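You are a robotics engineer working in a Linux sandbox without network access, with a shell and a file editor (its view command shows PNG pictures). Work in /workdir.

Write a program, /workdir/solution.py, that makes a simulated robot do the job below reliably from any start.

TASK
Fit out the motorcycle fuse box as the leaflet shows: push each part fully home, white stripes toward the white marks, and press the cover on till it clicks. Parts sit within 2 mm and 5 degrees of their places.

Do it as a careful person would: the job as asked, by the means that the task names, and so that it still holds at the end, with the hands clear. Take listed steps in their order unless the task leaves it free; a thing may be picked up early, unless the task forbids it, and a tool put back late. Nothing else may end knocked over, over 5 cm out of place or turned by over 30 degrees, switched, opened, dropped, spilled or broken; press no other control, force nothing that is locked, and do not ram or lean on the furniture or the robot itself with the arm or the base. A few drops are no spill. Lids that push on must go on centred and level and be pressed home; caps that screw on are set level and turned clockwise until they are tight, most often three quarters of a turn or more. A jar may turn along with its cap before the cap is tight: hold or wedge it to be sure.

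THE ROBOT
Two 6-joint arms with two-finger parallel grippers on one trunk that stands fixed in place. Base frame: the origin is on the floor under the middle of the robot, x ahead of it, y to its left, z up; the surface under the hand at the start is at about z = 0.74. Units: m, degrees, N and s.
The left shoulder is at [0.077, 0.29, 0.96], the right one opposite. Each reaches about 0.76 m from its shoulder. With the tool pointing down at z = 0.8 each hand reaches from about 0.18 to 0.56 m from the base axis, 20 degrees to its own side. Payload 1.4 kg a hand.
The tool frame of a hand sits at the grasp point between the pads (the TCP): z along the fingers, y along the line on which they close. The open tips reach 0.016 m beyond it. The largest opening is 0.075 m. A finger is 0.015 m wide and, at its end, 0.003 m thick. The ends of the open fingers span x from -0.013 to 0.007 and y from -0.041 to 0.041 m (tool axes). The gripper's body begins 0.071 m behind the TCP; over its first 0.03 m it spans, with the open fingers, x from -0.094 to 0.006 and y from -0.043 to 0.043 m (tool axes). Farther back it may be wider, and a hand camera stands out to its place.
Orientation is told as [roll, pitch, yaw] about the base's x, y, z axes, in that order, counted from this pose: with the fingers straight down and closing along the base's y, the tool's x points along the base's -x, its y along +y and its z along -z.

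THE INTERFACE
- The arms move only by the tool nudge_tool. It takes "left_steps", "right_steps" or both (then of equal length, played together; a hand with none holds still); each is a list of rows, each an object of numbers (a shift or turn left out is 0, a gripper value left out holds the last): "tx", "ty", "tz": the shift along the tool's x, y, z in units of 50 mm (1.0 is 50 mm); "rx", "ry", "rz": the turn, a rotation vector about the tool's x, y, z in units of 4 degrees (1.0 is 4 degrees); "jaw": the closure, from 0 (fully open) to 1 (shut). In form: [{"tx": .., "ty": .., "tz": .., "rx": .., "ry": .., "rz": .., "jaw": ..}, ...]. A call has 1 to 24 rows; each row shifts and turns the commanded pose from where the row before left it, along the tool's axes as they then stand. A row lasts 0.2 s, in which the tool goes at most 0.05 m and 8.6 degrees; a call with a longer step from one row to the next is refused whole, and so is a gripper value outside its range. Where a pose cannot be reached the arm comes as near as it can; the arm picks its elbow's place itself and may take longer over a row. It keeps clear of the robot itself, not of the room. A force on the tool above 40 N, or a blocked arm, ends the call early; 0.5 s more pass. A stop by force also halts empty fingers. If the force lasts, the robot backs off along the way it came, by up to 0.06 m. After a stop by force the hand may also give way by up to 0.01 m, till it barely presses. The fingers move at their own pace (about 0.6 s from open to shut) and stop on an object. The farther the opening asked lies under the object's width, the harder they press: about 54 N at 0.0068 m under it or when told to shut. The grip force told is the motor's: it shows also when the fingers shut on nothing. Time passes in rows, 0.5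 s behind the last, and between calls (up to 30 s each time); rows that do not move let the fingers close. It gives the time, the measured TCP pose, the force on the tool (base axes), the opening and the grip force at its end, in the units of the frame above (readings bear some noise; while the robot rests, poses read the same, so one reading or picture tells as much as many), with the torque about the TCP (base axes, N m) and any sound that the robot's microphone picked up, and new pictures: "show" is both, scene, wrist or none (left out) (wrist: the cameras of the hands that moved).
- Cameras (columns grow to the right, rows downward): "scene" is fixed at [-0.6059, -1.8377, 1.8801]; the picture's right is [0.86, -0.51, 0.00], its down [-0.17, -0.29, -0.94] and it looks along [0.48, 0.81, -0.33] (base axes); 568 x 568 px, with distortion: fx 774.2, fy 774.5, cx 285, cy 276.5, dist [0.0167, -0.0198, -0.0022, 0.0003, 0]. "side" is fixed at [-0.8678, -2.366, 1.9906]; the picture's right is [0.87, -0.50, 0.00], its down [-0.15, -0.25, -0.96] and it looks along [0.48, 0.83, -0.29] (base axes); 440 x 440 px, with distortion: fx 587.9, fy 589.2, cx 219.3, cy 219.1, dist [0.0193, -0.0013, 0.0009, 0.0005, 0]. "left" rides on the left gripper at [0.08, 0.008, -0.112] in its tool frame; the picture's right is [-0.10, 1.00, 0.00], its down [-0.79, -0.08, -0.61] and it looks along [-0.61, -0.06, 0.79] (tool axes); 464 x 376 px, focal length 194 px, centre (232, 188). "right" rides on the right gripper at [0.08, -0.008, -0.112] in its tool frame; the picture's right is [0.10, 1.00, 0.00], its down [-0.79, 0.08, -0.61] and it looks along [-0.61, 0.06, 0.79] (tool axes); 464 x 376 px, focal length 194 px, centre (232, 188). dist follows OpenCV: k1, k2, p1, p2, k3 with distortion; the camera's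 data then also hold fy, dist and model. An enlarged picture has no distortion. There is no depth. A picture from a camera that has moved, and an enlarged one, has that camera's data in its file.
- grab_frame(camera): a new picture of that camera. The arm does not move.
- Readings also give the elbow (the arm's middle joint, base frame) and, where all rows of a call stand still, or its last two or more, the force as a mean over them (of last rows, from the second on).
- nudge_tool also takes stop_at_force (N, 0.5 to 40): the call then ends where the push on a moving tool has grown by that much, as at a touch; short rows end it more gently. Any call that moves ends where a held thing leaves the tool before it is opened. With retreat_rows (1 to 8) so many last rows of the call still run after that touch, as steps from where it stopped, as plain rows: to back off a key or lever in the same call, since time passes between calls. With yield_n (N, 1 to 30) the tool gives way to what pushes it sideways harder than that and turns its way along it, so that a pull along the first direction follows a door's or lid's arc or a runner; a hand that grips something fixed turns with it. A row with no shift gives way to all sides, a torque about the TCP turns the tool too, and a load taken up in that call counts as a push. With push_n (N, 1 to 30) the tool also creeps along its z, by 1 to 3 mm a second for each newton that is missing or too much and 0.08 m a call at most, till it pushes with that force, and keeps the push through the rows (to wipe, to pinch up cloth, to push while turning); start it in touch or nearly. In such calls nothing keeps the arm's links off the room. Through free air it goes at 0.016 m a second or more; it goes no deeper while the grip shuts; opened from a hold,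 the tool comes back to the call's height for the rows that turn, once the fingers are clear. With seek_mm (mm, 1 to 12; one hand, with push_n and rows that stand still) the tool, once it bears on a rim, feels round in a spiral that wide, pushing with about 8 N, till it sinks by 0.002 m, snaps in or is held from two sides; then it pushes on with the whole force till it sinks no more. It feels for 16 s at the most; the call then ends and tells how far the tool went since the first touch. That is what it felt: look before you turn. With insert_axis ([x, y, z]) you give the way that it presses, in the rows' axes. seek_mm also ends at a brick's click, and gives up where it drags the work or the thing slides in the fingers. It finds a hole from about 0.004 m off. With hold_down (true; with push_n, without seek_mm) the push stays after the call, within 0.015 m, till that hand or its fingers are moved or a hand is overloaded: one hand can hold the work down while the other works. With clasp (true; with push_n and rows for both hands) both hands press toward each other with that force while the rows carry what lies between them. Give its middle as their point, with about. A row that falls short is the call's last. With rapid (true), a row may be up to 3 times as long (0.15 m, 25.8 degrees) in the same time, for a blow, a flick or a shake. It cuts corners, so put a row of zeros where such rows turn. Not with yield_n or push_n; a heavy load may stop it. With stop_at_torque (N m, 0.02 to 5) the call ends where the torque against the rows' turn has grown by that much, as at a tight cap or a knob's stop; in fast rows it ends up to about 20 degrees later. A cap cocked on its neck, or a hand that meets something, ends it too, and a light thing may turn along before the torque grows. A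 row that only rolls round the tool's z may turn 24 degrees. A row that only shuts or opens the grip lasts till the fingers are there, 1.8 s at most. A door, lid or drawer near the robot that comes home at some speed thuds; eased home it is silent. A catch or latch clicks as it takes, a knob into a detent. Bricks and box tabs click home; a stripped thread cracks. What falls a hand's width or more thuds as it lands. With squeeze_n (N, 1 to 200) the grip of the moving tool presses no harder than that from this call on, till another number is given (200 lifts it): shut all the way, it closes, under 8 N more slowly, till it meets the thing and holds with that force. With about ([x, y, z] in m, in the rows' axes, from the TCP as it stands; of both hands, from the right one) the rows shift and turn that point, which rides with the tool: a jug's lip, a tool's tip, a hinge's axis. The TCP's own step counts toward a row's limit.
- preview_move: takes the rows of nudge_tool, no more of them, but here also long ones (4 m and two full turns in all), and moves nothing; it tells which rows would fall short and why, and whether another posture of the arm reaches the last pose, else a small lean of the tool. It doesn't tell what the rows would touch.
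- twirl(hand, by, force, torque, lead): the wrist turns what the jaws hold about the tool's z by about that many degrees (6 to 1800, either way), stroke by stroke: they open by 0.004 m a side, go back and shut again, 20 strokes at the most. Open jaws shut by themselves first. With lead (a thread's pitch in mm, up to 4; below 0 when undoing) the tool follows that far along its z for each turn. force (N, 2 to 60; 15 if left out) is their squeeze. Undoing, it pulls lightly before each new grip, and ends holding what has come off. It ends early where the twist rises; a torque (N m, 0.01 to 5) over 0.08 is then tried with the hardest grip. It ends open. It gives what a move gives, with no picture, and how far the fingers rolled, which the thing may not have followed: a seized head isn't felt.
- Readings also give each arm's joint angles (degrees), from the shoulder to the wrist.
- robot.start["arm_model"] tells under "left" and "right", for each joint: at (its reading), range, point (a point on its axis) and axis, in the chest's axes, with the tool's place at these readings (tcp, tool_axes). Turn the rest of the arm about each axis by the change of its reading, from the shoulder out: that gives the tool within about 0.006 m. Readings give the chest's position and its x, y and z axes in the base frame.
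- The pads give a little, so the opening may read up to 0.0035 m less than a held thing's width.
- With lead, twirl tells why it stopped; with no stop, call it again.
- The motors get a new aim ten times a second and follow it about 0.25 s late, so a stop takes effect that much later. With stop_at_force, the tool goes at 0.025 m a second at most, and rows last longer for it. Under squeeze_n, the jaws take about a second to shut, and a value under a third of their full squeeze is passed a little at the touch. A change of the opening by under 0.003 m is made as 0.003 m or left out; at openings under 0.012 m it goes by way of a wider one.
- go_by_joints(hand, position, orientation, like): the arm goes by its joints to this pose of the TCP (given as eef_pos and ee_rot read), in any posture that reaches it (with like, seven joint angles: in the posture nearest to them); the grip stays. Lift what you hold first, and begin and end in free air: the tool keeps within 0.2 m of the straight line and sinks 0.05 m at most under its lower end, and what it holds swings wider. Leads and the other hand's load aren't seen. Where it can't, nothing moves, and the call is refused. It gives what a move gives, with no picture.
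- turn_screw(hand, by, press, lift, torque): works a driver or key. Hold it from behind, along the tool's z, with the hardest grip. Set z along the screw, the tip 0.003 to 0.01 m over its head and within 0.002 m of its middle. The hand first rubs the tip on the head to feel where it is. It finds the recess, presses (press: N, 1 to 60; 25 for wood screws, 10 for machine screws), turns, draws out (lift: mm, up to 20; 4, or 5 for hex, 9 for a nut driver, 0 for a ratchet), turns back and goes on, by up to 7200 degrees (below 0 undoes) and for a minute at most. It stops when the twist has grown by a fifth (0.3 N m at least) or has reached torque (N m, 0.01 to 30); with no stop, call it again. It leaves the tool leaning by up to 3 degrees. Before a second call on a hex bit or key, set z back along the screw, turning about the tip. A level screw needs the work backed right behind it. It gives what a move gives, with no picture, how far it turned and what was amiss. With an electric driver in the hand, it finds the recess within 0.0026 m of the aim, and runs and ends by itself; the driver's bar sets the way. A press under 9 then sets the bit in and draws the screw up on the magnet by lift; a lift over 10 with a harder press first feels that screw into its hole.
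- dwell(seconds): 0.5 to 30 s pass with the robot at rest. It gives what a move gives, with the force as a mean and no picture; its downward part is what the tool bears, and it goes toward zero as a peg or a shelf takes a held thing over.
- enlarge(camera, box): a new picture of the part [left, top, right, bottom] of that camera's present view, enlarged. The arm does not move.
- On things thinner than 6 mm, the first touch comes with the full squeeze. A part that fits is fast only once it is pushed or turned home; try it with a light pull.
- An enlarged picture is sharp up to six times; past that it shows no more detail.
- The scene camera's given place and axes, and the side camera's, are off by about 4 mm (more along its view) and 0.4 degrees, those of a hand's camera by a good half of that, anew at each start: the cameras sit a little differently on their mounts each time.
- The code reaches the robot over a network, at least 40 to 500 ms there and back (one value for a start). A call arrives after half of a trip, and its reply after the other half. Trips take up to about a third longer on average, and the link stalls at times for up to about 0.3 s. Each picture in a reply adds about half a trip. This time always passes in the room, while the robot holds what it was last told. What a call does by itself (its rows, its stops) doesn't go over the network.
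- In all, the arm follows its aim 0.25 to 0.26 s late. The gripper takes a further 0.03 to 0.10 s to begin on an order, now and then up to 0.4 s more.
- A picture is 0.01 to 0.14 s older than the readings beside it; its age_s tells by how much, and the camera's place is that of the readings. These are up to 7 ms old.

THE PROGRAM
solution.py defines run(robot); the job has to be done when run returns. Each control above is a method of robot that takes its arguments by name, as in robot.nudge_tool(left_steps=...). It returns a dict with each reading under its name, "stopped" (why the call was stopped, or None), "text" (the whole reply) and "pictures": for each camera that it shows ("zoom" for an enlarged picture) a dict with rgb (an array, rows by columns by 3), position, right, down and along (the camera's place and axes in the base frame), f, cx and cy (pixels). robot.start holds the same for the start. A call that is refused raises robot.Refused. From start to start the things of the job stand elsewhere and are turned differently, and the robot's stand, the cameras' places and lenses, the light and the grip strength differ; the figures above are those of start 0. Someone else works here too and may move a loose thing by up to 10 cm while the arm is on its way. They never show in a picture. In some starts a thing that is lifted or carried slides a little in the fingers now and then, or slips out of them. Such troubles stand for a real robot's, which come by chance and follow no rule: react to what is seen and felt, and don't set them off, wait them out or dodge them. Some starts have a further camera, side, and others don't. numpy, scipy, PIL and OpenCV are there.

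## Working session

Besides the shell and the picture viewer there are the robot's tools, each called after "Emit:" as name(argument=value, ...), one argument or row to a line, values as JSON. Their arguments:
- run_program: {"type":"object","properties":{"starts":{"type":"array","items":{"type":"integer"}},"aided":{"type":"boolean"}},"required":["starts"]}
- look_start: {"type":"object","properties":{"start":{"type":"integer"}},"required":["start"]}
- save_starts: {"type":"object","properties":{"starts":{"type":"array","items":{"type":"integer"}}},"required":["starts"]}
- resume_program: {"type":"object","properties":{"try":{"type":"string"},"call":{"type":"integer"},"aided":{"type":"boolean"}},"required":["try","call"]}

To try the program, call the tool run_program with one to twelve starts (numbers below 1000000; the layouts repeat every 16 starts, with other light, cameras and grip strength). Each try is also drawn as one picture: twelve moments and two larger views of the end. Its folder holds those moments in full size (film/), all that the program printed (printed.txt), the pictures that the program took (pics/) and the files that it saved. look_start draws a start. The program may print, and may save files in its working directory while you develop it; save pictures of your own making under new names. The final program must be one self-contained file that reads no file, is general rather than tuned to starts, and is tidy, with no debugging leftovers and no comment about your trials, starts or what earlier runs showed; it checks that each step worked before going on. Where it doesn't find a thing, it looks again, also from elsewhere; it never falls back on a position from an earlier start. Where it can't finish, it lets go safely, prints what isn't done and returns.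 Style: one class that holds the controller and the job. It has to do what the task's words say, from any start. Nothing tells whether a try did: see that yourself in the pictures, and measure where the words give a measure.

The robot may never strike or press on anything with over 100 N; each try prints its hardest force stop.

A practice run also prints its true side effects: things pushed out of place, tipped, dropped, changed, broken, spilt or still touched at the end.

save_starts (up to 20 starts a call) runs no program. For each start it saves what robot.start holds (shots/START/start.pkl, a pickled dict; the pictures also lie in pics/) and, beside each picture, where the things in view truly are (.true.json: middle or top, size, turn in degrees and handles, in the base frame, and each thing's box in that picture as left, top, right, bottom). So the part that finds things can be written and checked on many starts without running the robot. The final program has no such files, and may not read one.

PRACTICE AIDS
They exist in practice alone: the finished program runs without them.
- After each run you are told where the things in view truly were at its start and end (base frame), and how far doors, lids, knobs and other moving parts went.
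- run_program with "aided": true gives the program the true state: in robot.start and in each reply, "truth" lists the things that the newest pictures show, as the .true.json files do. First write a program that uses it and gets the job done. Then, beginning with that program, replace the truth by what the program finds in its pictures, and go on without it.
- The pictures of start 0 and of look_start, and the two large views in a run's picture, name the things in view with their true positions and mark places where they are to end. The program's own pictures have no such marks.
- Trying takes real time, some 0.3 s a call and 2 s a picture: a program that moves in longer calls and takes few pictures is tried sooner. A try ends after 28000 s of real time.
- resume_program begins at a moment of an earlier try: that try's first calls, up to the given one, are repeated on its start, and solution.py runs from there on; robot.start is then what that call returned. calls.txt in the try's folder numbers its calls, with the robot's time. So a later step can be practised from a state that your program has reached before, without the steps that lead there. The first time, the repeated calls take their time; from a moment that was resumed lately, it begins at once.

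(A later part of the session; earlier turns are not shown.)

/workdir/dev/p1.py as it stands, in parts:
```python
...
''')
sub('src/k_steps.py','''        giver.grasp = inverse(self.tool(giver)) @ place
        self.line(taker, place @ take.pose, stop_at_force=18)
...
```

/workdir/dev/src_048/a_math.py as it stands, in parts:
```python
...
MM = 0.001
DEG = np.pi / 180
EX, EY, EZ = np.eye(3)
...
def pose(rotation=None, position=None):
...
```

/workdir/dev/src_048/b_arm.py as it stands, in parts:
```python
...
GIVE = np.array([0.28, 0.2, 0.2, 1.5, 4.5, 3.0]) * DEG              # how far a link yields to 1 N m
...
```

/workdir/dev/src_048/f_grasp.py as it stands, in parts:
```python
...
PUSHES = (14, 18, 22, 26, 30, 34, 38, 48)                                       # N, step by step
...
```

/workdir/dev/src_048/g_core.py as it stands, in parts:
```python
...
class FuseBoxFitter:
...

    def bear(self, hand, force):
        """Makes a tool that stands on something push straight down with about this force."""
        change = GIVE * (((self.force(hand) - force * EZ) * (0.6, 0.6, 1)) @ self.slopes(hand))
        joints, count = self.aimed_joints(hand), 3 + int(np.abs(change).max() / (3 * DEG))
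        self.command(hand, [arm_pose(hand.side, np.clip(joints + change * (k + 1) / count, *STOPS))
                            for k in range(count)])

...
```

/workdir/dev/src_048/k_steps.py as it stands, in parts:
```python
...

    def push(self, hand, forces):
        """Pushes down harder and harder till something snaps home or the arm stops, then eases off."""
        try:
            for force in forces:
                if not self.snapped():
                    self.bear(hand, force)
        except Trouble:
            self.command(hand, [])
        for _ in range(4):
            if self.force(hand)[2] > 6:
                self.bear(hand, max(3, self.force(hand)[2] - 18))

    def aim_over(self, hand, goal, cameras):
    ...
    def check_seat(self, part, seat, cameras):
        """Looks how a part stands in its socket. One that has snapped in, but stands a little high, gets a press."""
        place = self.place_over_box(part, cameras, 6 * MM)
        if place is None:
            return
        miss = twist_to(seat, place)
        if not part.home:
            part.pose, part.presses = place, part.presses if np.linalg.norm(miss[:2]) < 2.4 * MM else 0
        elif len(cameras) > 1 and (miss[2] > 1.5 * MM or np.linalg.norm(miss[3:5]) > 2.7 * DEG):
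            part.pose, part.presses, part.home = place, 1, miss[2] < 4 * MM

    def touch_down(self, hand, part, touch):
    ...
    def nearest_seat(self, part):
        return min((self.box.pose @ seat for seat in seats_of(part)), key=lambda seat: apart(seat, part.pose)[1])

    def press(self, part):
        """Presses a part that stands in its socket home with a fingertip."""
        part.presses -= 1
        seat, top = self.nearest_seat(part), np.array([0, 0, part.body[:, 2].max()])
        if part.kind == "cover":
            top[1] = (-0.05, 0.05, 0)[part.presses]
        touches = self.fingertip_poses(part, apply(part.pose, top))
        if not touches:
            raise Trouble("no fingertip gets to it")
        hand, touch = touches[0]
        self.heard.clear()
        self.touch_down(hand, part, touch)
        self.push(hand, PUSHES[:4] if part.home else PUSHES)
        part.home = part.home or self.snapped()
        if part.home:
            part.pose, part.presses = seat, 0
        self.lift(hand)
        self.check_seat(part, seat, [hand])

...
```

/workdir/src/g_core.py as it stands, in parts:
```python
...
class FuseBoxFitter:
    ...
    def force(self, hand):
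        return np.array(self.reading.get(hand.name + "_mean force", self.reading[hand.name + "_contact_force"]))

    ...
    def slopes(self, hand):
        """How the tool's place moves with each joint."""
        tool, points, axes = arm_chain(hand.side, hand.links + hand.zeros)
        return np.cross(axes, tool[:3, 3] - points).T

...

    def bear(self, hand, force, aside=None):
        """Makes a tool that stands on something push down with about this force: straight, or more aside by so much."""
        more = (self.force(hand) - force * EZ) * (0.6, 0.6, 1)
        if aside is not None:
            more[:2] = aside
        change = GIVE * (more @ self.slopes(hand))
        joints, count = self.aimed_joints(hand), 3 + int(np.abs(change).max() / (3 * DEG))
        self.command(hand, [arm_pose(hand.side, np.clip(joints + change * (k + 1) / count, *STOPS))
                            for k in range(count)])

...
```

Emit:
run_program(
  starts=[194,193,196,198,199,169,192,197],
  aided=true,
)

```text
start 194: the program crashed; ended at 491 s after 312 calls; force stops 1, the hardest at 40 N; side effects: wf module is still touched; picture: runs/052_start194/film.png
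truly, at the start (base frame, m): red blade fuse middle [0.442, 0.268, 0.742], turned -10.0 degrees; green blade fuse middle [0.408, 0.051, 0.742], turned -174.0 degrees; blue blade fuse middle [0.465, 0.16, 0.742], turned 180.0 degrees; orange blade fuse middle [0.638, 0.343, 0.742], turned -160.0 degrees; purple blade fuse middle [0.458, -0.159, 0.742], turned 179.0 degrees; black relay middle [0.488, -0.462, 0.754], turned -63.0 degrees; black relay middle [0.566, -0.23, 0.754], turned 162.0 degrees; black relay middle [0.492, -0.522, 0.754], turned 133.0 degrees; flasher can middle [0.358, 0.14, 0.755], turned -78.0 degrees; ignition module middle [0.737, -0.292, 0.752], turned -22.0 degrees; brown diode middle [0.464, 0.211, 0.746], turned -116.0 degrees; clear fuse cover middle [0.384, -0.153, 0.752], turned 93.0 degrees; fuse holder middle [0.585, 0.21, 0.748], turned -90.0 degrees; relay holder middle [0.595, -0.35, 0.748], turned -90.0 degrees
truly, at the end (base frame, m): red blade fuse middle [0.448, 0.271, 0.742], turned -11.0 degrees; green blade fuse middle [0.408, 0.051, 0.742], turned -174.0 degrees; blue blade fuse middle [0.465, 0.16, 0.742], turned 180.0 degrees; orange blade fuse middle [0.638, 0.343, 0.742], turned -160.0 degrees; yellow blade fuse middle [0.706, 0.176, 0.742], turned -38.0 degrees; purple blade fuse middle [0.458, -0.159, 0.742], turned 179.0 degrees; black relay middle [0.488, -0.462, 0.754], turned -63.0 degrees; black relay middle [0.566, -0.23, 0.754], turned 162.0 degrees; black relay middle [0.492, -0.522, 0.754], turned 133.0 degrees; flasher can middle [0.358, 0.14, 0.755], turned -78.0 degrees; ignition module middle [0.664, -0.03, 0.791], turned -90.0 degrees; brown diode middle [0.464, 0.211, 0.746], turned -116.0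 degrees; clear fuse cover middle [0.384, -0.153, 0.752], turned 93.0 degrees; fuse holder middle [0.585, 0.21, 0.748], turned -90.0 degrees; leaflet middle [0.86, 0.108, 0.873], turned -95.0 degrees; relay holder middle [0.595, -0.35, 0.748], turned -90.0 degrees
ignition module: stopped in row 20 (right hand): the held thing left the tool
trouble stopped in row 3 (right hand): the force on the tool passed 
ignition module: it does not go down
snap18 cams2 F [-7.11 -2.24 17.41] seen [1.7 -1.6 -0.5] [0.2 0.6 -0.1] true [0 0 1] 1
Traceback (most recent call last):
  File "solution.py", line 2470, in run
    p=c.parts[0]; c.attempt(6,c.fit,p,part=p)
                  ~~~~~~~~~^^^^^^^^^^^^^^^^^^
  File "solution.py", line 2353, in <lambda>
    old=getattr(c,name); g=lambda *a,**k: f(old,*a,**k); g.__name__=name; setattr(c,name,g)
                                          ~^^^^^^^^^^^^
  File "solution.py", line 2423, in _
    return old(tries,step,*a,**k)
  File "solution.py", line 2102, in attempt
    step(*arguments)
    ~~~~^^^^^^^^^^^^
  File "solution.py", line 2248, in fit
    self.carry_on(self.holder_of(part))
    ~~~~~~~~~~~~~^^^^^^^^^^^^^^^^^^^^^^
  File "solution.py", line 2241, in carry_on
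    self.insert(hand, way)
    ~~~~~~~~~~~^^^^^^^^^^^
  File "solution.py", line 2353, in <lambda>
    old=getattr(c,name); g=lambda *a,**k: f(old,*a,**k); g.__name__=name; setattr(c,name,g)
                                          ~^^^^^^^^^^^^
  File "solution.py", line 2398, in _
    log('>',name,'@%d'%c.robot.n,*show(*a,**k)); return old(*a,**k)
                                                        ~~~^^^^^^^^
  File "solution.py", line 1990, in insert
    self.push(hand, PUSHES[:3] if part.kind == "cover" else PUSHES)
    ~~~~~~~~~^^^^^^^^^^^^^^^^^^^^^^^^^^^^^^^^^^^^^^^^^^^^^^^^^^^^^^
  File "solution.py", line 2353, in <lambda>
    old=getattr(c,name); g=lambda *a,**k: f(old,*a,**k); g.__name__=name; setattr(c,name,g)
                                          ~^^^^^^^^^^^^
  File "solution.py", line 2457, in _
    c.bear(hand,28,(-4*lean[:2]/MM).clip(-6,6))
    ~~~~~~^^^^^^^^^^^^^^^^^^^^^^^^^^^^^^^^^^^^^
  File "solution.py", line 2353, in <lambda>
    old=getattr(c,name); g=lambda *a,**k: f(old,*a,**k); g.__name__=name; setattr(c,name,g)
                                          ~^^^^^^^^^^^^
TypeError: trace.<locals>._() takes 3 positional arguments but 4 were given

start 193: the program crashed; ended at 569 s after 425 calls; force stops 4, the hardest at 49 N; side effects: wf module is still touched; picture: runs/052_start193/film.png
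truly, at the start (base frame, m): red blade fuse middle [0.494, 0.194, 0.742], turned -45.0 degrees; green blade fuse middle [0.436, 0.206, 0.742], turned 146.0 degrees; blue blade fuse middle [0.435, 0.034, 0.742], turned -157.0 degrees; orange blade fuse middle [0.393, 0.008, 0.742], turned -108.0 degrees; yellow blade fuse middle [0.326, 0.086, 0.742], turned -91.0 degrees; purple blade fuse middle [0.588, 0.494, 0.742], turned -82.0 degrees; black relay middle [0.686, -0.206, 0.754], turned 66.0 degrees; black relay middle [0.689, 0.013, 0.754], turned -58.0 degrees; black relay middle [0.376, -0.327, 0.754], turned -136.0 degrees; flasher can middle [0.32, 0.161, 0.755], turned -173.0 degrees; ignition module middle [0.59, -0.25, 0.772], turned -90.0 degrees; brown diode middle [0.38, 0.358, 0.746], turned -161.0 degrees; clear fuse cover middle [0.356, -0.097, 0.752], turned -126.0 degrees; relay holder middle [0.545, -0.25, 0.748], turned -90.0 degrees; fuse holder middle [0.535, 0.31, 0.748], turned -90.0 degrees
truly, at the end (base frame, m): red blade fuse middle [0.494, 0.194, 0.742], turned -45.0 degrees; green blade fuse middle [0.436, 0.206, 0.742], turned 146.0 degrees; blue blade fuse middle [0.435, 0.034, 0.742], turned -157.0 degrees; orange blade fuse middle [0.393, 0.008, 0.742], turned -108.0 degrees; yellow blade fuse middle [0.326, 0.086, 0.742], turned -91.0 degrees; purple blade fuse middle [0.588, 0.494, 0.742], turned -82.0 degrees; black relay middle [0.686, -0.206, 0.754], turned 66.0 degrees; black relay middle [0.689, 0.013, 0.754], turned -58.0 degrees; black relay middle [0.376, -0.327, 0.754], turned -136.0 degrees; flasher can middle [0.32, 0.161, 0.755], turned -173.0 degrees; ignition module middle [0.614, 0.07, 0.79], turned -90.0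 degrees; brown diode middle [0.38, 0.358, 0.746], turned -161.0 degrees; clear fuse cover middle [0.356, -0.097, 0.752], turned -126.0 degrees; leaflet middle [0.831, 0.135, 0.873], turned -88.0 degrees; relay holder middle [0.545, -0.25, 0.748], turned -90.0 degrees; fuse holder middle [0.535, 0.31, 0.748], turned -90.0 degrees
he force on the tool passed its limit at 40 N (the readings are from after the stop)
trouble stopped in row 2 (right hand): the force on the tool passed 
ignition module: it does not go down
ignition module: stopped in row 3 (right hand): the force on the tool passed its limit at 49 N (the readings are from after the stop)
snap22 cams2 F [-2.77 0.51 20.7] seen [0.8 0.9 -1] [-0.5 0.5 0] true [0 0 0] 0
Traceback (most recent call last):
  File "solution.py", line 2470, in run
    p=c.parts[0]; c.attempt(6,c.fit,p,part=p)
                  ~~~~~~~~~^^^^^^^^^^^^^^^^^^
  File "solution.py", line 2353, in <lambda>
    old=getattr(c,name); g=lambda *a,**k: f(old,*a,**k); g.__name__=name; setattr(c,name,g)
                                          ~^^^^^^^^^^^^
  File "solution.py", line 2423, in _
    return old(tries,step,*a,**k)
  File "solution.py", line 2102, in attempt
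    step(*arguments)
    ~~~~^^^^^^^^^^^^
  File "solution.py", line 2248, in fit
    self.carry_on(self.holder_of(part))
    ~~~~~~~~~~~~~^^^^^^^^^^^^^^^^^^^^^^
  File "solution.py", line 2241, in carry_on
    self.insert(hand, way)
    ~~~~~~~~~~~^^^^^^^^^^^
  File "solution.py", line 2353, in <lambda>
    old=getattr(c,name); g=lambda *a,**k: f(old,*a,**k); g.__name__=name; setattr(c,name,g)
                                          ~^^^^^^^^^^^^
  File "solution.py", line 2398, in _
    log('>',name,'@%d'%c.robot.n,*show(*a,**k)); return old(*a,**k)
                                                        ~~~^^^^^^^^
  File "solution.py", line 1990, in insert
    self.push(hand, PUSHES[:3] if part.kind == "cover" else PUSHES)
    ~~~~~~~~~^^^^^^^^^^^^^^^^^^^^^^^^^^^^^^^^^^^^^^^^^^^^^^^^^^^^^^
  File "solution.py", line 2353, in <lambda>
    old=getattr(c,name); g=lambda *a,**k: f(old,*a,**k); g.__name__=name; setattr(c,name,g)
                                          ~^^^^^^^^^^^^
  File "solution.py", line 2457, in _
    c.bear(hand,28,(-4*lean[:2]/MM).clip(-6,6))
    ~~~~~~^^^^^^^^^^^^^^^^^^^^^^^^^^^^^^^^^^^^^
  File "solution.py", line 2353, in <lambda>
    old=getattr(c,name); g=lambda *a,**k: f(old,*a,**k); g.__name__=name; setattr(c,name,g)
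                                          ~^^^^^^^^^^^^
TypeError: trace.<locals>._() takes 3 positional arguments but 4 were given

start 196: the program crashed; ended at 551 s after 346 calls; force stops 1, the hardest at 43 N; side effects: wf module is still touched; picture: runs/052_start196/film.png
truly, at the start (base frame, m): red blade fuse middle [0.37, 0.115, 0.742], turned 129.0 degrees; green blade fuse middle [0.472, -0.02, 0.742], turned -48.0 degrees; blue blade fuse middle [0.73, 0.25, 0.742], turned 144.0 degrees; orange blade fuse middle [0.383, 0.0, 0.742], turned -147.0 degrees; yellow blade fuse middle [0.532, 0.103, 0.742], turned 157.0 degrees; purple blade fuse middle [0.708, 0.065, 0.742], turned 69.0 degrees; black relay middle [0.425, -0.303, 0.754], turned 0.0 degrees; black relay middle [0.573, -0.207, 0.756], turned -90.0 degrees; black relay middle [0.464, -0.368, 0.754], turned 149.0 degrees; flasher can middle [0.706, 0.151, 0.755], turned -179.0 degrees; ignition module middle [0.674, -0.249, 0.759], turned -27.0 degrees; brown diode middle [0.456, 0.329, 0.746], turned 162.0 degrees; clear fuse cover middle [0.438, -0.148, 0.752], turned 68.0 degrees; fuse holder middle [0.585, 0.21, 0.748], turned -90.0 degrees; relay holder middle [0.595, -0.35, 0.748], turned -90.0 degrees
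truly, at the end (base frame, m): red blade fuse middle [0.37, 0.115, 0.742], turned 129.0 degrees; blue blade fuse middle [0.73, 0.25, 0.742], turned 144.0 degrees; orange blade fuse middle [0.383, 0.0, 0.742], turned -147.0 degrees; yellow blade fuse middle [0.532, 0.103, 0.742], turned 157.0 degrees; purple blade fuse middle [0.708, 0.065, 0.742], turned 69.0 degrees; black relay middle [0.425, -0.303, 0.754], turned 0.0 degrees; black relay middle [0.573, -0.207, 0.756], turned -90.0 degrees; black relay middle [0.464, -0.368, 0.754], turned 149.0 degrees; flasher can middle [0.706, 0.151, 0.755], turned -179.0 degrees; ignition module middle [0.664, -0.031, 0.791], turned -90.0 degrees; brown diode middle [0.456, 0.329, 0.746], turned 162.0 degrees; clear fuse cover middle [0.438, -0.148, 0.752], turned 68.0 degrees; relay holder middle [0.595, -0.35, 0.748], turned -90.0 degrees; leaflet middle [0.886, 0.087, 0.873], turned -88.0 degrees; fuse holder middle [0.585, 0.21, 0.748], turned -90.0 degrees; parts box middle [0.91, -0.43, 0.79], turned -80.0 degrees
trouble stopped in row 4 (right hand): the force on the tool passed 
ignition module: it does not go down
ignition module: out of reach
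snap26 cams2 F [-5.88 2.52 25.78] seen [-5.6 1.3 -15.7] [2.1 1 -0.7] true [0 -1 1] 2
Traceback (most recent call last):
  File "solution.py", line 2470, in run
    p=c.parts[0]; c.attempt(6,c.fit,p,part=p)
                  ~~~~~~~~~^^^^^^^^^^^^^^^^^^
  File "solution.py", line 2353, in <lambda>
    old=getattr(c,name); g=lambda *a,**k: f(old,*a,**k); g.__name__=name; setattr(c,name,g)
                                          ~^^^^^^^^^^^^
  File "solution.py", line 2423, in _
    return old(tries,step,*a,**k)
  File "solution.py", line 2102, in attempt
    step(*arguments)
    ~~~~^^^^^^^^^^^^
  File "solution.py", line 2248, in fit
    self.carry_on(self.holder_of(part))
    ~~~~~~~~~~~~~^^^^^^^^^^^^^^^^^^^^^^
  File "solution.py", line 2241, in carry_on
    self.insert(hand, way)
    ~~~~~~~~~~~^^^^^^^^^^^
  File "solution.py", line 2353, in <lambda>
    old=getattr(c,name); g=lambda *a,**k: f(old,*a,**k); g.__name__=name; setattr(c,name,g)
                                          ~^^^^^^^^^^^^
  File "solution.py", line 2398, in _
    log('>',name,'@%d'%c.robot.n,*show(*a,**k)); return old(*a,**k)
                                                        ~~~^^^^^^^^
  File "solution.py", line 1990, in insert
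    self.push(hand, PUSHES[:3] if part.kind == "cover" else PUSHES)
    ~~~~~~~~~^^^^^^^^^^^^^^^^^^^^^^^^^^^^^^^^^^^^^^^^^^^^^^^^^^^^^^
  File "solution.py", line 2353, in <lambda>
    old=getattr(c,name); g=lambda *a,**k: f(old,*a,**k); g.__name__=name; setattr(c,name,g)
                                          ~^^^^^^^^^^^^
  File "solution.py", line 2457, in _
    c.bear(hand,28,(-4*lean[:2]/MM).clip(-6,6))
    ~~~~~~^^^^^^^^^^^^^^^^^^^^^^^^^^^^^^^^^^^^^
  File "solution.py", line 2353, in <lambda>
    old=getattr(c,name); g=lambda *a,**k: f(old,*a,**k); g.__name__=name; setattr(c,name,g)
                                          ~^^^^^^^^^^^^
TypeError: trace.<locals>._() takes 3 positional arguments but 4 were given

start 198: the program ran to its end; ended at 405 s after 225 calls; force stops 0; side effects: none; picture: runs/052_start198/film.png
truly, at the start (base frame, m): red blade fuse middle [0.368, 0.273, 0.742], turned 74.0 degrees; green blade fuse middle [0.418, 0.151, 0.742], turned -67.0 degrees; blue blade fuse middle [0.417, 0.037, 0.742], turned 89.0 degrees; yellow blade fuse middle [0.487, 0.313, 0.742], turned 163.0 degrees; purple blade fuse middle [0.641, 0.1, 0.742], turned 51.0 degrees; black relay middle [0.372, -0.279, 0.754], turned -150.0 degrees; black relay middle [0.727, -0.275, 0.754], turned -38.0 degrees; black relay middle [0.493, -0.234, 0.754], turned -65.0 degrees; flasher can middle [0.695, 0.07, 0.755], turned 86.0 degrees; ignition module middle [0.541, -0.215, 0.754], turned 112.0 degrees; brown diode middle [0.527, 0.098, 0.746], turned -169.0 degrees; clear fuse cover middle [0.322, -0.076, 0.752], turned 43.0 degrees; fuse holder middle [0.535, 0.21, 0.748], turned -90.0 degrees; relay holder middle [0.545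, -0.35, 0.748], turned -90.0 degrees
truly, at the end (base frame, m): red blade fuse middle [0.368, 0.273, 0.742], turned 74.0 degrees; green blade fuse middle [0.418, 0.151, 0.742], turned -67.0 degrees; blue blade fuse middle [0.417, 0.037, 0.742], turned 89.0 degrees; orange blade fuse middle [0.656, 0.168, 0.742], turned 66.0 degrees; yellow blade fuse middle [0.487, 0.313, 0.742], turned 163.0 degrees; purple blade fuse middle [0.641, 0.1, 0.742], turned 51.0 degrees; black relay middle [0.372, -0.279, 0.754], turned -150.0 degrees; black relay middle [0.727, -0.275, 0.754], turned -38.0 degrees; black relay middle [0.493, -0.234, 0.754], turned -65.0 degrees; flasher can middle [0.695, 0.07, 0.755], turned 86.0 degrees; ignition module middle [0.614, -0.03, 0.791], turned -90.0 degrees; brown diode middle [0.527, 0.098, 0.746], turned -169.0 degrees; clear fuse cover middle [0.322, -0.076, 0.752], turned 43.0 degrees; relay holder middle [0.545, -0.35, 0.748], turned -90.0 degrees; fuse holder middle [0.535, 0.21, 0.748], turned -90.0 degrees; leaflet middle [0.833, 0.085, 0.873], turned -89.0 degrees
snap22 cams2 F [-4.38 2.86 21.25] seen [0.4 0.2 -0.4] [1.3 -0.1 0] true [0 -1 1] 1
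 eased F [3.39 -2.27 1.45] seen [-0.4 -0.6 1.7] [1.2 -2.7 0.2] true [0 -1 1] 1
 free F [0.18 -0.37 -1.06] seen [0 -0.3 0.8] [0.9 -0.7 -0.1] true [0 0 1] 1

start 199: the program crashed; ended at 308 s after 219 calls; force stops 0; side effects: wf module is still touched; picture: runs/052_start199/film.png
truly, at the start (base frame, m): red blade fuse middle [0.551, 0.095, 0.742], turned -38.0 degrees; green blade fuse middle [0.623, 0.106, 0.742], turned -33.0 degrees; blue blade fuse middle [0.485, 0.319, 0.742], turned -52.0 degrees; orange blade fuse middle [0.36, 0.194, 0.742], turned 46.0 degrees; yellow blade fuse middle [0.518, 0.133, 0.742], turned 118.0 degrees; purple blade fuse middle [0.691, 0.062, 0.742], turned 97.0 degrees; black relay middle [0.329, -0.209, 0.754], turned 33.0 degrees; black relay middle [0.682, -0.103, 0.754], turned 122.0 degrees; black relay middle [0.69, -0.3, 0.754], turned -45.0 degrees; flasher can middle [0.302, 0.261, 0.755], turned -141.0 degrees; ignition module middle [0.38, -0.353, 0.752], turned -168.0 degrees; brown diode middle [0.484, 0.078, 0.746], turned 55.0 degrees; clear fuse cover middle [0.382, -0.046, 0.752], turned 108.0 degrees; fuse holder middle [0.535, 0.21, 0.748], turned -90.0 degrees; relay holder middle [0.545, -0.35, 0.748], turned -90.0 degrees
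truly, at the end (base frame, m): red blade fuse middle [0.551, 0.095, 0.742], turned -38.0 degrees; green blade fuse middle [0.623, 0.106, 0.742], turned -33.0 degrees; blue blade fuse middle [0.485, 0.319, 0.742], turned -52.0 degrees; orange blade fuse middle [0.36, 0.194, 0.742], turned 46.0 degrees; yellow blade fuse middle [0.518, 0.133, 0.742], turned 118.0 degrees; black relay middle [0.329, -0.209, 0.754], turned 33.0 degrees; black relay middle [0.682, -0.103, 0.754], turned 122.0 degrees; black relay middle [0.69, -0.3, 0.754], turned -45.0 degrees; flasher can middle [0.302, 0.261, 0.755], turned -141.0 degrees; ignition module middle [0.614, -0.031, 0.791], turned -90.0 degrees; brown diode middle [0.484, 0.078, 0.746], turned 55.0 degrees; clear fuse cover middle [0.382, -0.046, 0.752], turned 108.0 degrees; leaflet middle [0.833, 0.083, 0.873], turned -94.0 degrees; relay holder middle [0.545, -0.35, 0.748], turned -90.0 degrees; fuse holder middle [0.535, 0.21, 0.748], turned -90.0 degrees; parts box middle [0.86, -0.43, 0.79], turned -80.0 degrees
snap30 cams2 F [-4.74 2.11 27.39] seen [-6.8 4 -16.5] [2.7 -0.5 0.2] true [0 -1 1] 2
Traceback (most recent call last):
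  File "solution.py", line 2470, in run
    p=c.parts[0]; c.attempt(6,c.fit,p,part=p)
                  ~~~~~~~~~^^^^^^^^^^^^^^^^^^
  File "solution.py", line 2353, in <lambda>
    old=getattr(c,name); g=lambda *a,**k: f(old,*a,**k); g.__name__=name; setattr(c,name,g)
                                          ~^^^^^^^^^^^^
  File "solution.py", line 2423, in _
    return old(tries,step,*a,**k)
  File "solution.py", line 2102, in attempt
    step(*arguments)
    ~~~~^^^^^^^^^^^^
  File "solution.py", line 2248, in fit
    self.carry_on(self.holder_of(part))
    ~~~~~~~~~~~~~^^^^^^^^^^^^^^^^^^^^^^
  File "solution.py", line 2241, in carry_on
    self.insert(hand, way)
    ~~~~~~~~~~~^^^^^^^^^^^
  File "solution.py", line 2353, in <lambda>
    old=getattr(c,name); g=lambda *a,**k: f(old,*a,**k); g.__name__=name; setattr(c,name,g)
                                          ~^^^^^^^^^^^^
  File "solution.py", line 2398, in _
    log('>',name,'@%d'%c.robot.n,*show(*a,**k)); return old(*a,**k)
                                                        ~~~^^^^^^^^
  File "solution.py", line 1990, in insert
    self.push(hand, PUSHES[:3] if part.kind == "cover" else PUSHES)
    ~~~~~~~~~^^^^^^^^^^^^^^^^^^^^^^^^^^^^^^^^^^^^^^^^^^^^^^^^^^^^^^
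  File "solution.py", line 2353, in <lambda>
    old=getattr(c,name); g=lambda *a,**k: f(old,*a,**k); g.__name__=name; setattr(c,name,g)
                                          ~^^^^^^^^^^^^
  File "solution.py", line 2457, in _
    c.bear(hand,28,(-4*lean[:2]/MM).clip(-6,6))
    ~~~~~~^^^^^^^^^^^^^^^^^^^^^^^^^^^^^^^^^^^^^
  File "solution.py", line 2353, in <lambda>
    old=getattr(c,name); g=lambda *a,**k: f(old,*a,**k); g.__name__=name; setattr(c,name,g)
                                          ~^^^^^^^^^^^^
TypeError: trace.<locals>._() takes 3 positional arguments but 4 were given

start 169: the program crashed; ended at 333 s after 260 calls; force stops 0; side effects: wf module is still touched; picture: runs/052_start169/film.png
truly, at the start (base frame, m): red blade fuse middle [0.317, 0.035, 0.742], turned 125.0 degrees; green blade fuse middle [0.313, 0.206, 0.742], turned 102.0 degrees; blue blade fuse middle [0.595, 0.292, 0.742], turned 23.0 degrees; orange blade fuse middle [0.643, 0.189, 0.742], turned -121.0 degrees; yellow blade fuse middle [0.47, 0.372, 0.742], turned 176.0 degrees; purple blade fuse middle [0.426, 0.027, 0.742], turned 145.0 degrees; black relay middle [0.538, 0.073, 0.754], turned -95.0 degrees; black relay middle [0.565, -0.475, 0.754], turned -10.0 degrees; black relay middle [0.327, -0.295, 0.754], turned 143.0 degrees; flasher can middle [0.683, 0.32, 0.755], turned -33.0 degrees; ignition module middle [0.498, -0.276, 0.752], turned -67.0 degrees; brown diode middle [0.638, 0.102, 0.746], turned 100.0 degrees; clear fuse cover middle [0.352, -0.115, 0.752], turned -124.0 degrees; fuse holder middle [0.535, 0.21, 0.748], turned -90.0 degrees; relay holder middle [0.609, -0.335, 0.748], turned -94.0 degrees
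truly, at the end (base frame, m): red blade fuse middle [0.317, 0.035, 0.742], turned 125.0 degrees; green blade fuse middle [0.313, 0.206, 0.742], turned 102.0 degrees; blue blade fuse middle [0.595, 0.292, 0.742], turned 23.0 degrees; orange blade fuse middle [0.643, 0.189, 0.742], turned -121.0 degrees; yellow blade fuse middle [0.47, 0.372, 0.742], turned 176.0 degrees; purple blade fuse middle [0.426, 0.027, 0.742], turned 145.0 degrees; black relay middle [0.538, 0.073, 0.754], turned -95.0 degrees; black relay middle [0.565, -0.475, 0.754], turned -10.0 degrees; black relay middle [0.327, -0.295, 0.754], turned 143.0 degrees; flasher can middle [0.683, 0.32, 0.755], turned -33.0 degrees; ignition module middle [0.614, -0.031, 0.791], turned -90.0 degrees; brown diode middle [0.638, 0.102, 0.746], turned 100.0 degrees; clear fuse cover middle [0.352, -0.115, 0.752], turned -124.0 degrees; leaflet middle [0.792, 0.052, 0.873], turned -93.0 degrees; relay holder middle [0.609, -0.335, 0.748], turned -94.0 degrees; fuse holder middle [0.535, 0.21, 0.748], turned -90.0 degrees
snap22 cams2 F [-5.25 2.32 22.04] seen [0.9 0.4 -0.7] [1 -1.4 0.1] true [-64 -16 1] 1
Traceback (most recent call last):
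  File "solution.py", line 2470, in run
    p=c.parts[0]; c.attempt(6,c.fit,p,part=p)
                  ~~~~~~~~~^^^^^^^^^^^^^^^^^^
  File "solution.py", line 2353, in <lambda>
    old=getattr(c,name); g=lambda *a,**k: f(old,*a,**k); g.__name__=name; setattr(c,name,g)
                                          ~^^^^^^^^^^^^
  File "solution.py", line 2423, in _
    return old(tries,step,*a,**k)
  File "solution.py", line 2102, in attempt
    step(*arguments)
    ~~~~^^^^^^^^^^^^
  File "solution.py", line 2248, in fit
    self.carry_on(self.holder_of(part))
    ~~~~~~~~~~~~~^^^^^^^^^^^^^^^^^^^^^^
  File "solution.py", line 2241, in carry_on
    self.insert(hand, way)
    ~~~~~~~~~~~^^^^^^^^^^^
  File "solution.py", line 2353, in <lambda>
    old=getattr(c,name); g=lambda *a,**k: f(old,*a,**k); g.__name__=name; setattr(c,name,g)
                                          ~^^^^^^^^^^^^
  File "solution.py", line 2398, in _
    log('>',name,'@%d'%c.robot.n,*show(*a,**k)); return old(*a,**k)
                                                        ~~~^^^^^^^^
  File "solution.py", line 1990, in insert
    self.push(hand, PUSHES[:3] if part.kind == "cover" else PUSHES)
    ~~~~~~~~~^^^^^^^^^^^^^^^^^^^^^^^^^^^^^^^^^^^^^^^^^^^^^^^^^^^^^^
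  File "solution.py", line 2353, in <lambda>
    old=getattr(c,name); g=lambda *a,**k: f(old,*a,**k); g.__name__=name; setattr(c,name,g)
                                          ~^^^^^^^^^^^^
  File "solution.py", line 2457, in _
    c.bear(hand,28,(-4*lean[:2]/MM).clip(-6,6))
    ~~~~~~^^^^^^^^^^^^^^^^^^^^^^^^^^^^^^^^^^^^^
  File "solution.py", line 2353, in <lambda>
    old=getattr(c,name); g=lambda *a,**k: f(old,*a,**k); g.__name__=name; setattr(c,name,g)
                                          ~^^^^^^^^^^^^
TypeError: trace.<locals>._() takes 3 positional arguments but 4 were given

start 192: the program crashed; ended at 363 s after 240 calls; force stops 0; side effects: wf module is still touched; picture: runs/052_start192/film.png
truly, at the start (base frame, m): red blade fuse middle [0.584, 0.049, 0.742], turned 146.0 degrees; green blade fuse middle [0.474, 0.023, 0.742], turned 66.0 degrees; blue blade fuse middle [0.535, 0.074, 0.742], turned -63.0 degrees; orange blade fuse middle [0.366, 0.062, 0.742], turned 164.0 degrees; yellow blade fuse middle [0.647, 0.092, 0.742], turned 160.0 degrees; purple blade fuse middle [0.664, -0.16, 0.742], turned -157.0 degrees; black relay middle [0.346, -0.029, 0.754], turned 33.0 degrees; black relay middle [0.414, -0.271, 0.754], turned -54.0 degrees; black relay middle [0.406, -0.381, 0.754], turned 33.0 degrees; flasher can middle [0.519, 0.324, 0.755], turned -34.0 degrees; ignition module middle [0.421, -0.491, 0.752], turned -148.0 degrees; brown diode middle [0.414, 0.222, 0.746], turned 95.0 degrees; clear fuse cover middle [0.35, -0.137, 0.752], turned -13.0 degrees; fuse holder middle [0.535, 0.16, 0.748], turned -90.0 degrees; relay holder middle [0.545, -0.4, 0.748], turned -90.0 degrees
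truly, at the end (base frame, m): red blade fuse middle [0.584, 0.049, 0.742], turned 146.0 degrees; green blade fuse middle [0.474, 0.023, 0.742], turned 66.0 degrees; blue blade fuse middle [0.535, 0.074, 0.742], turned -63.0 degrees; orange blade fuse middle [0.366, 0.062, 0.742], turned 164.0 degrees; yellow blade fuse middle [0.647, 0.092, 0.742], turned 160.0 degrees; purple blade fuse middle [0.664, -0.16, 0.742], turned -157.0 degrees; black relay middle [0.346, -0.029, 0.754], turned 33.0 degrees; black relay middle [0.414, -0.271, 0.754], turned -54.0 degrees; black relay middle [0.406, -0.381, 0.754], turned 33.0 degrees; flasher can middle [0.519, 0.324, 0.755], turned -34.0 degrees; ignition module middle [0.614, -0.08, 0.791], turned -90.0 degrees; brown diode middle [0.414, 0.222, 0.746], turned 95.0 degrees; clear fuse cover middle [0.35, -0.137, 0.752], turned -13.0 degrees; fuse holder middle [0.535, 0.16, 0.748], turned -90.0 degrees; leaflet middle [0.824, 0.012, 0.873], turned -84.0 degrees; relay holder middle [0.545, -0.4, 0.748], turned -90.0 degrees
snap22 cams2 F [-4.49 -1.43 19.61] seen [0.8 -0.7 -0.4] [-0.1 0.5 0.5] true [0 0 1] 0
Traceback (most recent call last):
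  File "solution.py", line 2470, in run
    p=c.parts[0]; c.attempt(6,c.fit,p,part=p)
                  ~~~~~~~~~^^^^^^^^^^^^^^^^^^
  File "solution.py", line 2353, in <lambda>
    old=getattr(c,name); g=lambda *a,**k: f(old,*a,**k); g.__name__=name; setattr(c,name,g)
                                          ~^^^^^^^^^^^^
  File "solution.py", line 2423, in _
    return old(tries,step,*a,**k)
  File "solution.py", line 2102, in attempt
    step(*arguments)
    ~~~~^^^^^^^^^^^^
  File "solution.py", line 2248, in fit
    self.carry_on(self.holder_of(part))
    ~~~~~~~~~~~~~^^^^^^^^^^^^^^^^^^^^^^
  File "solution.py", line 2241, in carry_on
    self.insert(hand, way)
    ~~~~~~~~~~~^^^^^^^^^^^
  File "solution.py", line 2353, in <lambda>
    old=getattr(c,name); g=lambda *a,**k: f(old,*a,**k); g.__name__=name; setattr(c,name,g)
                                          ~^^^^^^^^^^^^
  File "solution.py", line 2398, in _
    log('>',name,'@%d'%c.robot.n,*show(*a,**k)); return old(*a,**k)
                                                        ~~~^^^^^^^^
  File "solution.py", line 1990, in insert
    self.push(hand, PUSHES[:3] if part.kind == "cover" else PUSHES)
    ~~~~~~~~~^^^^^^^^^^^^^^^^^^^^^^^^^^^^^^^^^^^^^^^^^^^^^^^^^^^^^^
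  File "solution.py", line 2353, in <lambda>
    old=getattr(c,name); g=lambda *a,**k: f(old,*a,**k); g.__name__=name; setattr(c,name,g)
                                          ~^^^^^^^^^^^^
  File "solution.py", line 2457, in _
    c.bear(hand,28,(-4*lean[:2]/MM).clip(-6,6))
    ~~~~~~^^^^^^^^^^^^^^^^^^^^^^^^^^^^^^^^^^^^^
  File "solution.py", line 2353, in <lambda>
    old=getattr(c,name); g=lambda *a,**k: f(old,*a,**k); g.__name__=name; setattr(c,name,g)
                                          ~^^^^^^^^^^^^
TypeError: trace.<locals>._() takes 3 positional arguments but 4 were given

start 197: the program crashed; ended at 385 s after 234 calls; force stops 0; side effects: wf module is still touched; picture: runs/052_start197/film.png
truly, at the start (base frame, m): green blade fuse middle [0.423, -0.144, 0.742], turned 58.0 degrees; orange blade fuse middle [0.364, -0.112, 0.742], turned -145.0 degrees; yellow blade fuse middle [0.485, -0.014, 0.742], turned -122.0 degrees; purple blade fuse middle [0.245, -0.032, 0.742], turned 147.0 degrees; black relay middle [0.401, -0.365, 0.754], turned 49.0 degrees; black relay middle [0.435, -0.429, 0.754], turned -84.0 degrees; black relay middle [0.375, -0.215, 0.754], turned 156.0 degrees; flasher can middle [0.496, 0.255, 0.755], turned 137.0 degrees; ignition module middle [0.314, -0.303, 0.752], turned -101.0 degrees; brown diode middle [0.543, 0.011, 0.746], turned -134.0 degrees; clear fuse cover middle [0.362, -0.015, 0.752], turned -4.0 degrees; fuse holder middle [0.535, 0.11, 0.748], turned -90.0 degrees; relay holder middle [0.545, -0.45, 0.748], turned -90.0 degrees
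truly, at the end (base frame, m): red blade fuse middle [0.648, 0.074, 0.742], turned 139.0 degrees; green blade fuse middle [0.423, -0.144, 0.742], turned 58.0 degrees; blue blade fuse middle [0.661, 0.141, 0.742], turned 106.0 degrees; orange blade fuse middle [0.364, -0.112, 0.742], turned -145.0 degrees; yellow blade fuse middle [0.485, -0.014, 0.742], turned -122.0 degrees; purple blade fuse middle [0.245, -0.032, 0.742], turned 147.0 degrees; black relay middle [0.401, -0.365, 0.754], turned 49.0 degrees; black relay middle [0.435, -0.429, 0.754], turned -84.0 degrees; black relay middle [0.375, -0.215, 0.754], turned 156.0 degrees; flasher can middle [0.496, 0.255, 0.755], turned 137.0 degrees; ignition module middle [0.614, -0.13, 0.79], turned -90.0 degrees; brown diode middle [0.543, 0.011, 0.746], turned -134.0 degrees; clear fuse cover middle [0.362, -0.015, 0.752], turned -4.0 degrees; leaflet middle [0.819, -0.011, 0.873], turned -88.0 degrees; fuse holder middle [0.535, 0.11, 0.748], turned -90.0 degrees; relay holder middle [0.545, -0.45, 0.748], turned -90.0 degrees
snap22 cams1 F [-5.17 -1.31 21.86] seen [-1.4 -1 -4.9] [-0.7 1 -0.2] true [0 0 0] 1
Traceback (most recent call last):
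  File "solution.py", line 2470, in run
    p=c.parts[0]; c.attempt(6,c.fit,p,part=p)
                  ~~~~~~~~~^^^^^^^^^^^^^^^^^^
  File "solution.py", line 2353, in <lambda>
    old=getattr(c,name); g=lambda *a,**k: f(old,*a,**k); g.__name__=name; setattr(c,name,g)
                                          ~^^^^^^^^^^^^
  File "solution.py", line 2423, in _
    return old(tries,step,*a,**k)
  File "solution.py", line 2102, in attempt
    step(*arguments)
    ~~~~^^^^^^^^^^^^
  File "solution.py", line 2248, in fit
    self.carry_on(self.holder_of(part))
    ~~~~~~~~~~~~~^^^^^^^^^^^^^^^^^^^^^^
  File "solution.py", line 2241, in carry_on
    self.insert(hand, way)
    ~~~~~~~~~~~^^^^^^^^^^^
  File "solution.py", line 2353, in <lambda>
    old=getattr(c,name); g=lambda *a,**k: f(old,*a,**k); g.__name__=name; setattr(c,name,g)
                                          ~^^^^^^^^^^^^
  File "solution.py", line 2398, in _
    log('>',name,'@%d'%c.robot.n,*show(*a,**k)); return old(*a,**k)
                                                        ~~~^^^^^^^^
  File "solution.py", line 1990, in insert
    self.push(hand, PUSHES[:3] if part.kind == "cover" else PUSHES)
    ~~~~~~~~~^^^^^^^^^^^^^^^^^^^^^^^^^^^^^^^^^^^^^^^^^^^^^^^^^^^^^^
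  File "solution.py", line 2353, in <lambda>
    old=getattr(c,name); g=lambda *a,**k: f(old,*a,**k); g.__name__=name; setattr(c,name,g)
                                          ~^^^^^^^^^^^^
  File "solution.py", line 2457, in _
    c.bear(hand,28,(-4*lean[:2]/MM).clip(-6,6))
    ~~~~~~^^^^^^^^^^^^^^^^^^^^^^^^^^^^^^^^^^^^^
  File "solution.py", line 2353, in <lambda>
    old=getattr(c,name); g=lambda *a,**k: f(old,*a,**k); g.__name__=name; setattr(c,name,g)
                                          ~^^^^^^^^^^^^
TypeError: trace.<locals>._() takes 3 positional arguments but 4 were given
```

```bash
cd /workdir && cp dev/src_048/g_core.py src/g_core.py && ./mk && md5sum solution.py && grep -n -A40 "touch_down" runs/051_start194/trace.txt | cut -c1-170 | head -60; ls runs/051_start194/*.jpg | tail -7; python3 dev/mo.py 3 440 $(ls runs/051_start194/*.jpg | tail -6); grep -n "TOUCHES" -A4 src/f_grasp.py src/i_plan.py | head -20
```

```text
0bf3f76a897d3797aaa0fb6003526832  solution.py
2:> touch_down @54 right ignition module [28 67 -45 32 1 -91]
3-  d001 track s0.82 n212 [1.8 -0.7 2.3 3.5 -0.4 0.6]
4-  d002 track s0.78 n179 [0.2 0.5 2 0.3 -0.1 -0.1]
5-  settle [-0.8 -2 2.9] [-0.3 -1.1 2.2] [-1 -0.4 0.4]
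6-  bear 14 [-4 -2 13] None
7-  bear 18 [-4 -2 16] None
8-  bear 22 [-3 -1 21] None
9-  bear 26 [-2 -1 23] None
10-  bear 5.43 [0 0 9] None
11-  bear 3 [4 2 6] None
12-  bear 3 [-1 0 2] None
13-  d003 place_o s0.95 n148 [-0.3 0 1.2 0.9 -3.4 0.3]
14-  over [-0.3 0 1.2 0.8 -3.1 0.2]
15-> seat ignition module HOME []
16-## call 72 ignition module t=634 cpu=16
17:> touch_down @72 right ignition module [28 67 -45 32 1 -91]
18-  d004 track s0.77 n201 [-0.8 1.2 2.6 1.7 -1.6 0.5]
19-  d005 track s0.94 n172 [1.4 0.7 1.3 -0.4 -2.1 -0.2]
20-  settle [0.4 -0.3 4.4]R [-3.2 -0.8 -3.2] [-1 -0.4 0]
21-  bear 14 [-2 -1 12] None
22-  bear 18 [-5 -3 17] None
23-  bear 22 [-6 -2 21] None
24-  bear 26 [-7 -3 24] None
25-  bear 5.91 [2 1 10] None
26-  bear 3 [3 2 6] None
27-  d006 place_o s0.77 n142 [-0.4 0 1 0.2 -4.2 0.1]
28-  over [-0.4 0.1 0.9 0.2 -3.9 0.1]
29-> seat ignition module HOME []
runs/051_start194/d001_igniti.jpg
runs/051_start194/d002_igniti.jpg
runs/051_start194/d003_igniti.jpg
runs/051_start194/d004_igniti.jpg
runs/051_start194/d005_igniti.jpg
runs/051_start194/d006_igniti.jpg
src/f_grasp.py:106:TOUCHES = touches()
src/f_grasp.py-107-
src/f_grasp.py-108-
src/f_grasp.py-109-def resting_axes(part):
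src/f_grasp.py-110-    """The axes of a part that can point up while it lies at rest."""
--
src/i_plan.py:234:        poses = TOUCHES.copy()
src/i_plan.py-235-        poses[:, :3, 3] += point
src/i_plan.py-236-        things, found = self.things(part, *self.hands) + self.furniture, []
src/i_plan.py-237-        for hand in self.hands:
src/i_plan.py-238-            wrist = np.nan_to_num(self.links_for(hand, poses))[:, 4:]
```

View /workdir/dev/out/a.png

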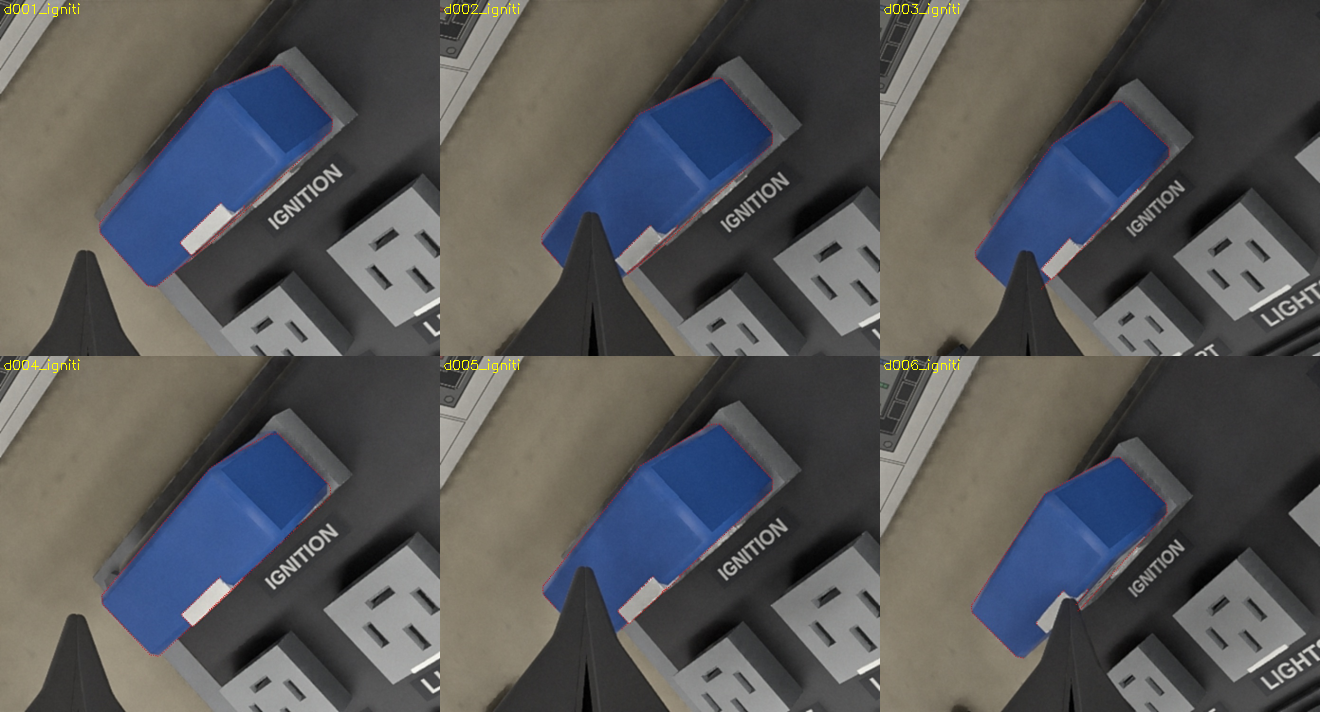

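```bash
cd /workdir && grep -n -A16 "def new_part" src/*.py | cut -d- -f3- | head -24; python3 - <<'E'
def rep(f,a,b):
    s=open(f).read(); assert s.count(a)==1,(f,a,s.count(a)); open(f,'w').write(s.replace(a,b))
rep('src/g_core.py','''    def bear(self, hand, force):
        """Makes a tool that stands on something push straight down with about this force."""
        change = GIVE * (((self.force(hand) - force * EZ) * (0.6, 0.6, 1)) @ self.slopes(hand))
''','''    def bear(self, hand, force, aside=None):
        """Makes a tool that stands on something push down with about this force: straight, or by so much more aside."""
        more = (self.force(hand) - force * EZ) * (0.6, 0.6, 1)
        change = GIVE * ((more if aside is None else np.r_[aside, more[2]]) @ self.slopes(hand))
''')
rep('src/k_steps.py','''    def push(self, hand, forces):
''','''    def push(self, hand, forces, aside=None):
''')
rep('src/k_steps.py','''                    self.bear(hand, force)
''','''                    self.bear(hand, force, aside)
''')
rep('src/k_steps.py','''                self.bear(hand, max(3, self.force(hand)[2] - 18))
''','''                self.bear(hand, max(3, self.force(hand)[2] - 18), None if aside is None else (0, 0))
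''')
rep('src/k_steps.py','''One that has snapped in, but stands a little high, gets a press."""''','''One that has snapped in, but leans or stands high, gets a press."""''')
rep('src/k_steps.py','''        elif len(cameras) > 1 and (miss[2] > 1.5 * MM or np.linalg.norm(miss[3:5]) > 2.7 * DEG):
            part.pose, part.presses, part.home = place, 1, miss[2] < 4 * MM
''','''        elif ((len(cameras) > 1 or part.kind == "module") and part.levellings < 4
              and (miss[2] > 1.4 * MM or np.linalg.norm(miss[3:5]) > 2.3 * DEG)):
            part.pose, part.presses, part.home = place, 1, miss[2] < 4 * MM or len(cameras) == 1
            part.levellings += 1
''')
rep('src/k_steps.py','''        """Presses a part that stands in its socket home with a fingertip."""
        part.presses -= 1
        seat, top = self.nearest_seat(part), np.array([0, 0, part.body[:, 2].max()])
        if part.kind == "cover":
            top[1] = (-0.05, 0.05, 0)[part.presses]
''','''        """Presses a part that stands in its socket home with a fingertip; one that has snapped in, on its high side."""
        part.presses -= 1
        seat, top = self.nearest_seat(part), np.array([0, 0, part.body[:, 2].max()])
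        high = (part.pose[2, :2] / (2.5 * DEG)).clip(-1, 1)
        if part.home:
            top[:2] = 0.5 * high * (part.body[:, :2].max(axis=0) - 4 * MM).clip(0)
        elif part.kind == "cover":
            top[1] = (-0.05, 0.05, 0)[part.presses]
''')
rep('src/k_steps.py','''        self.push(hand, PUSHES[:4] if part.home else PUSHES)
''','''        self.push(hand, *((PUSHES[:4], part.pose[:2, :2] @ high) if part.home else (PUSHES,)))
''')
E
grep -n "def _(old,hand,f" dev/dbg.py; grep -n -A3 "'bear'" dev/dbg.py
```

```text
src/f_grasp.py:17:def new_part(name, kind, paint, x=0, y=0):
    body = part_shape(kind, paint)
    bare = shape([p for p in body.solids if p.paint not in TRIM])
    points = bare.corners
    return Record(name=name, kind=kind, paint=paint, shape=body, core=bare if kind == "flasher" else body,
                  body=points, pose=None, last_seen=None, large=body.radius > 0.05, faceted=False,
                  home=False, presses=0, moves=0, handings=0, misses=0, vain_searches=0, seat_holds={},
                  middle=(points.min(axis=0) + points.max(axis=0)) / 2, length=-body.corners[:, 2].min(),
                  seat=pose(None, np.array([x, y, SOCKET_TOP]) * MM))


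def show_facets(part, on_box):
    """Gives a relay the shape by which it is best seen: on the black box, or elsewhere."""
    if part.kind == "relay":
        part.faceted = bool(on_box)
        part.shape = part.core = faceted_relay() if on_box else part_shape(part.kind, part.paint)

99:    def _(old,hand,force):
98:    @wrap(c,'bear')
99-    def _(old,hand,force):
100-        r=old(hand,force); log('  bear',force,c.force(hand).round(0),hand.load and tw(c.box.pose@hand.load.seat,c.place_of(hand.load))[:5]); return r
101-    @wrap(c,'settle')
```

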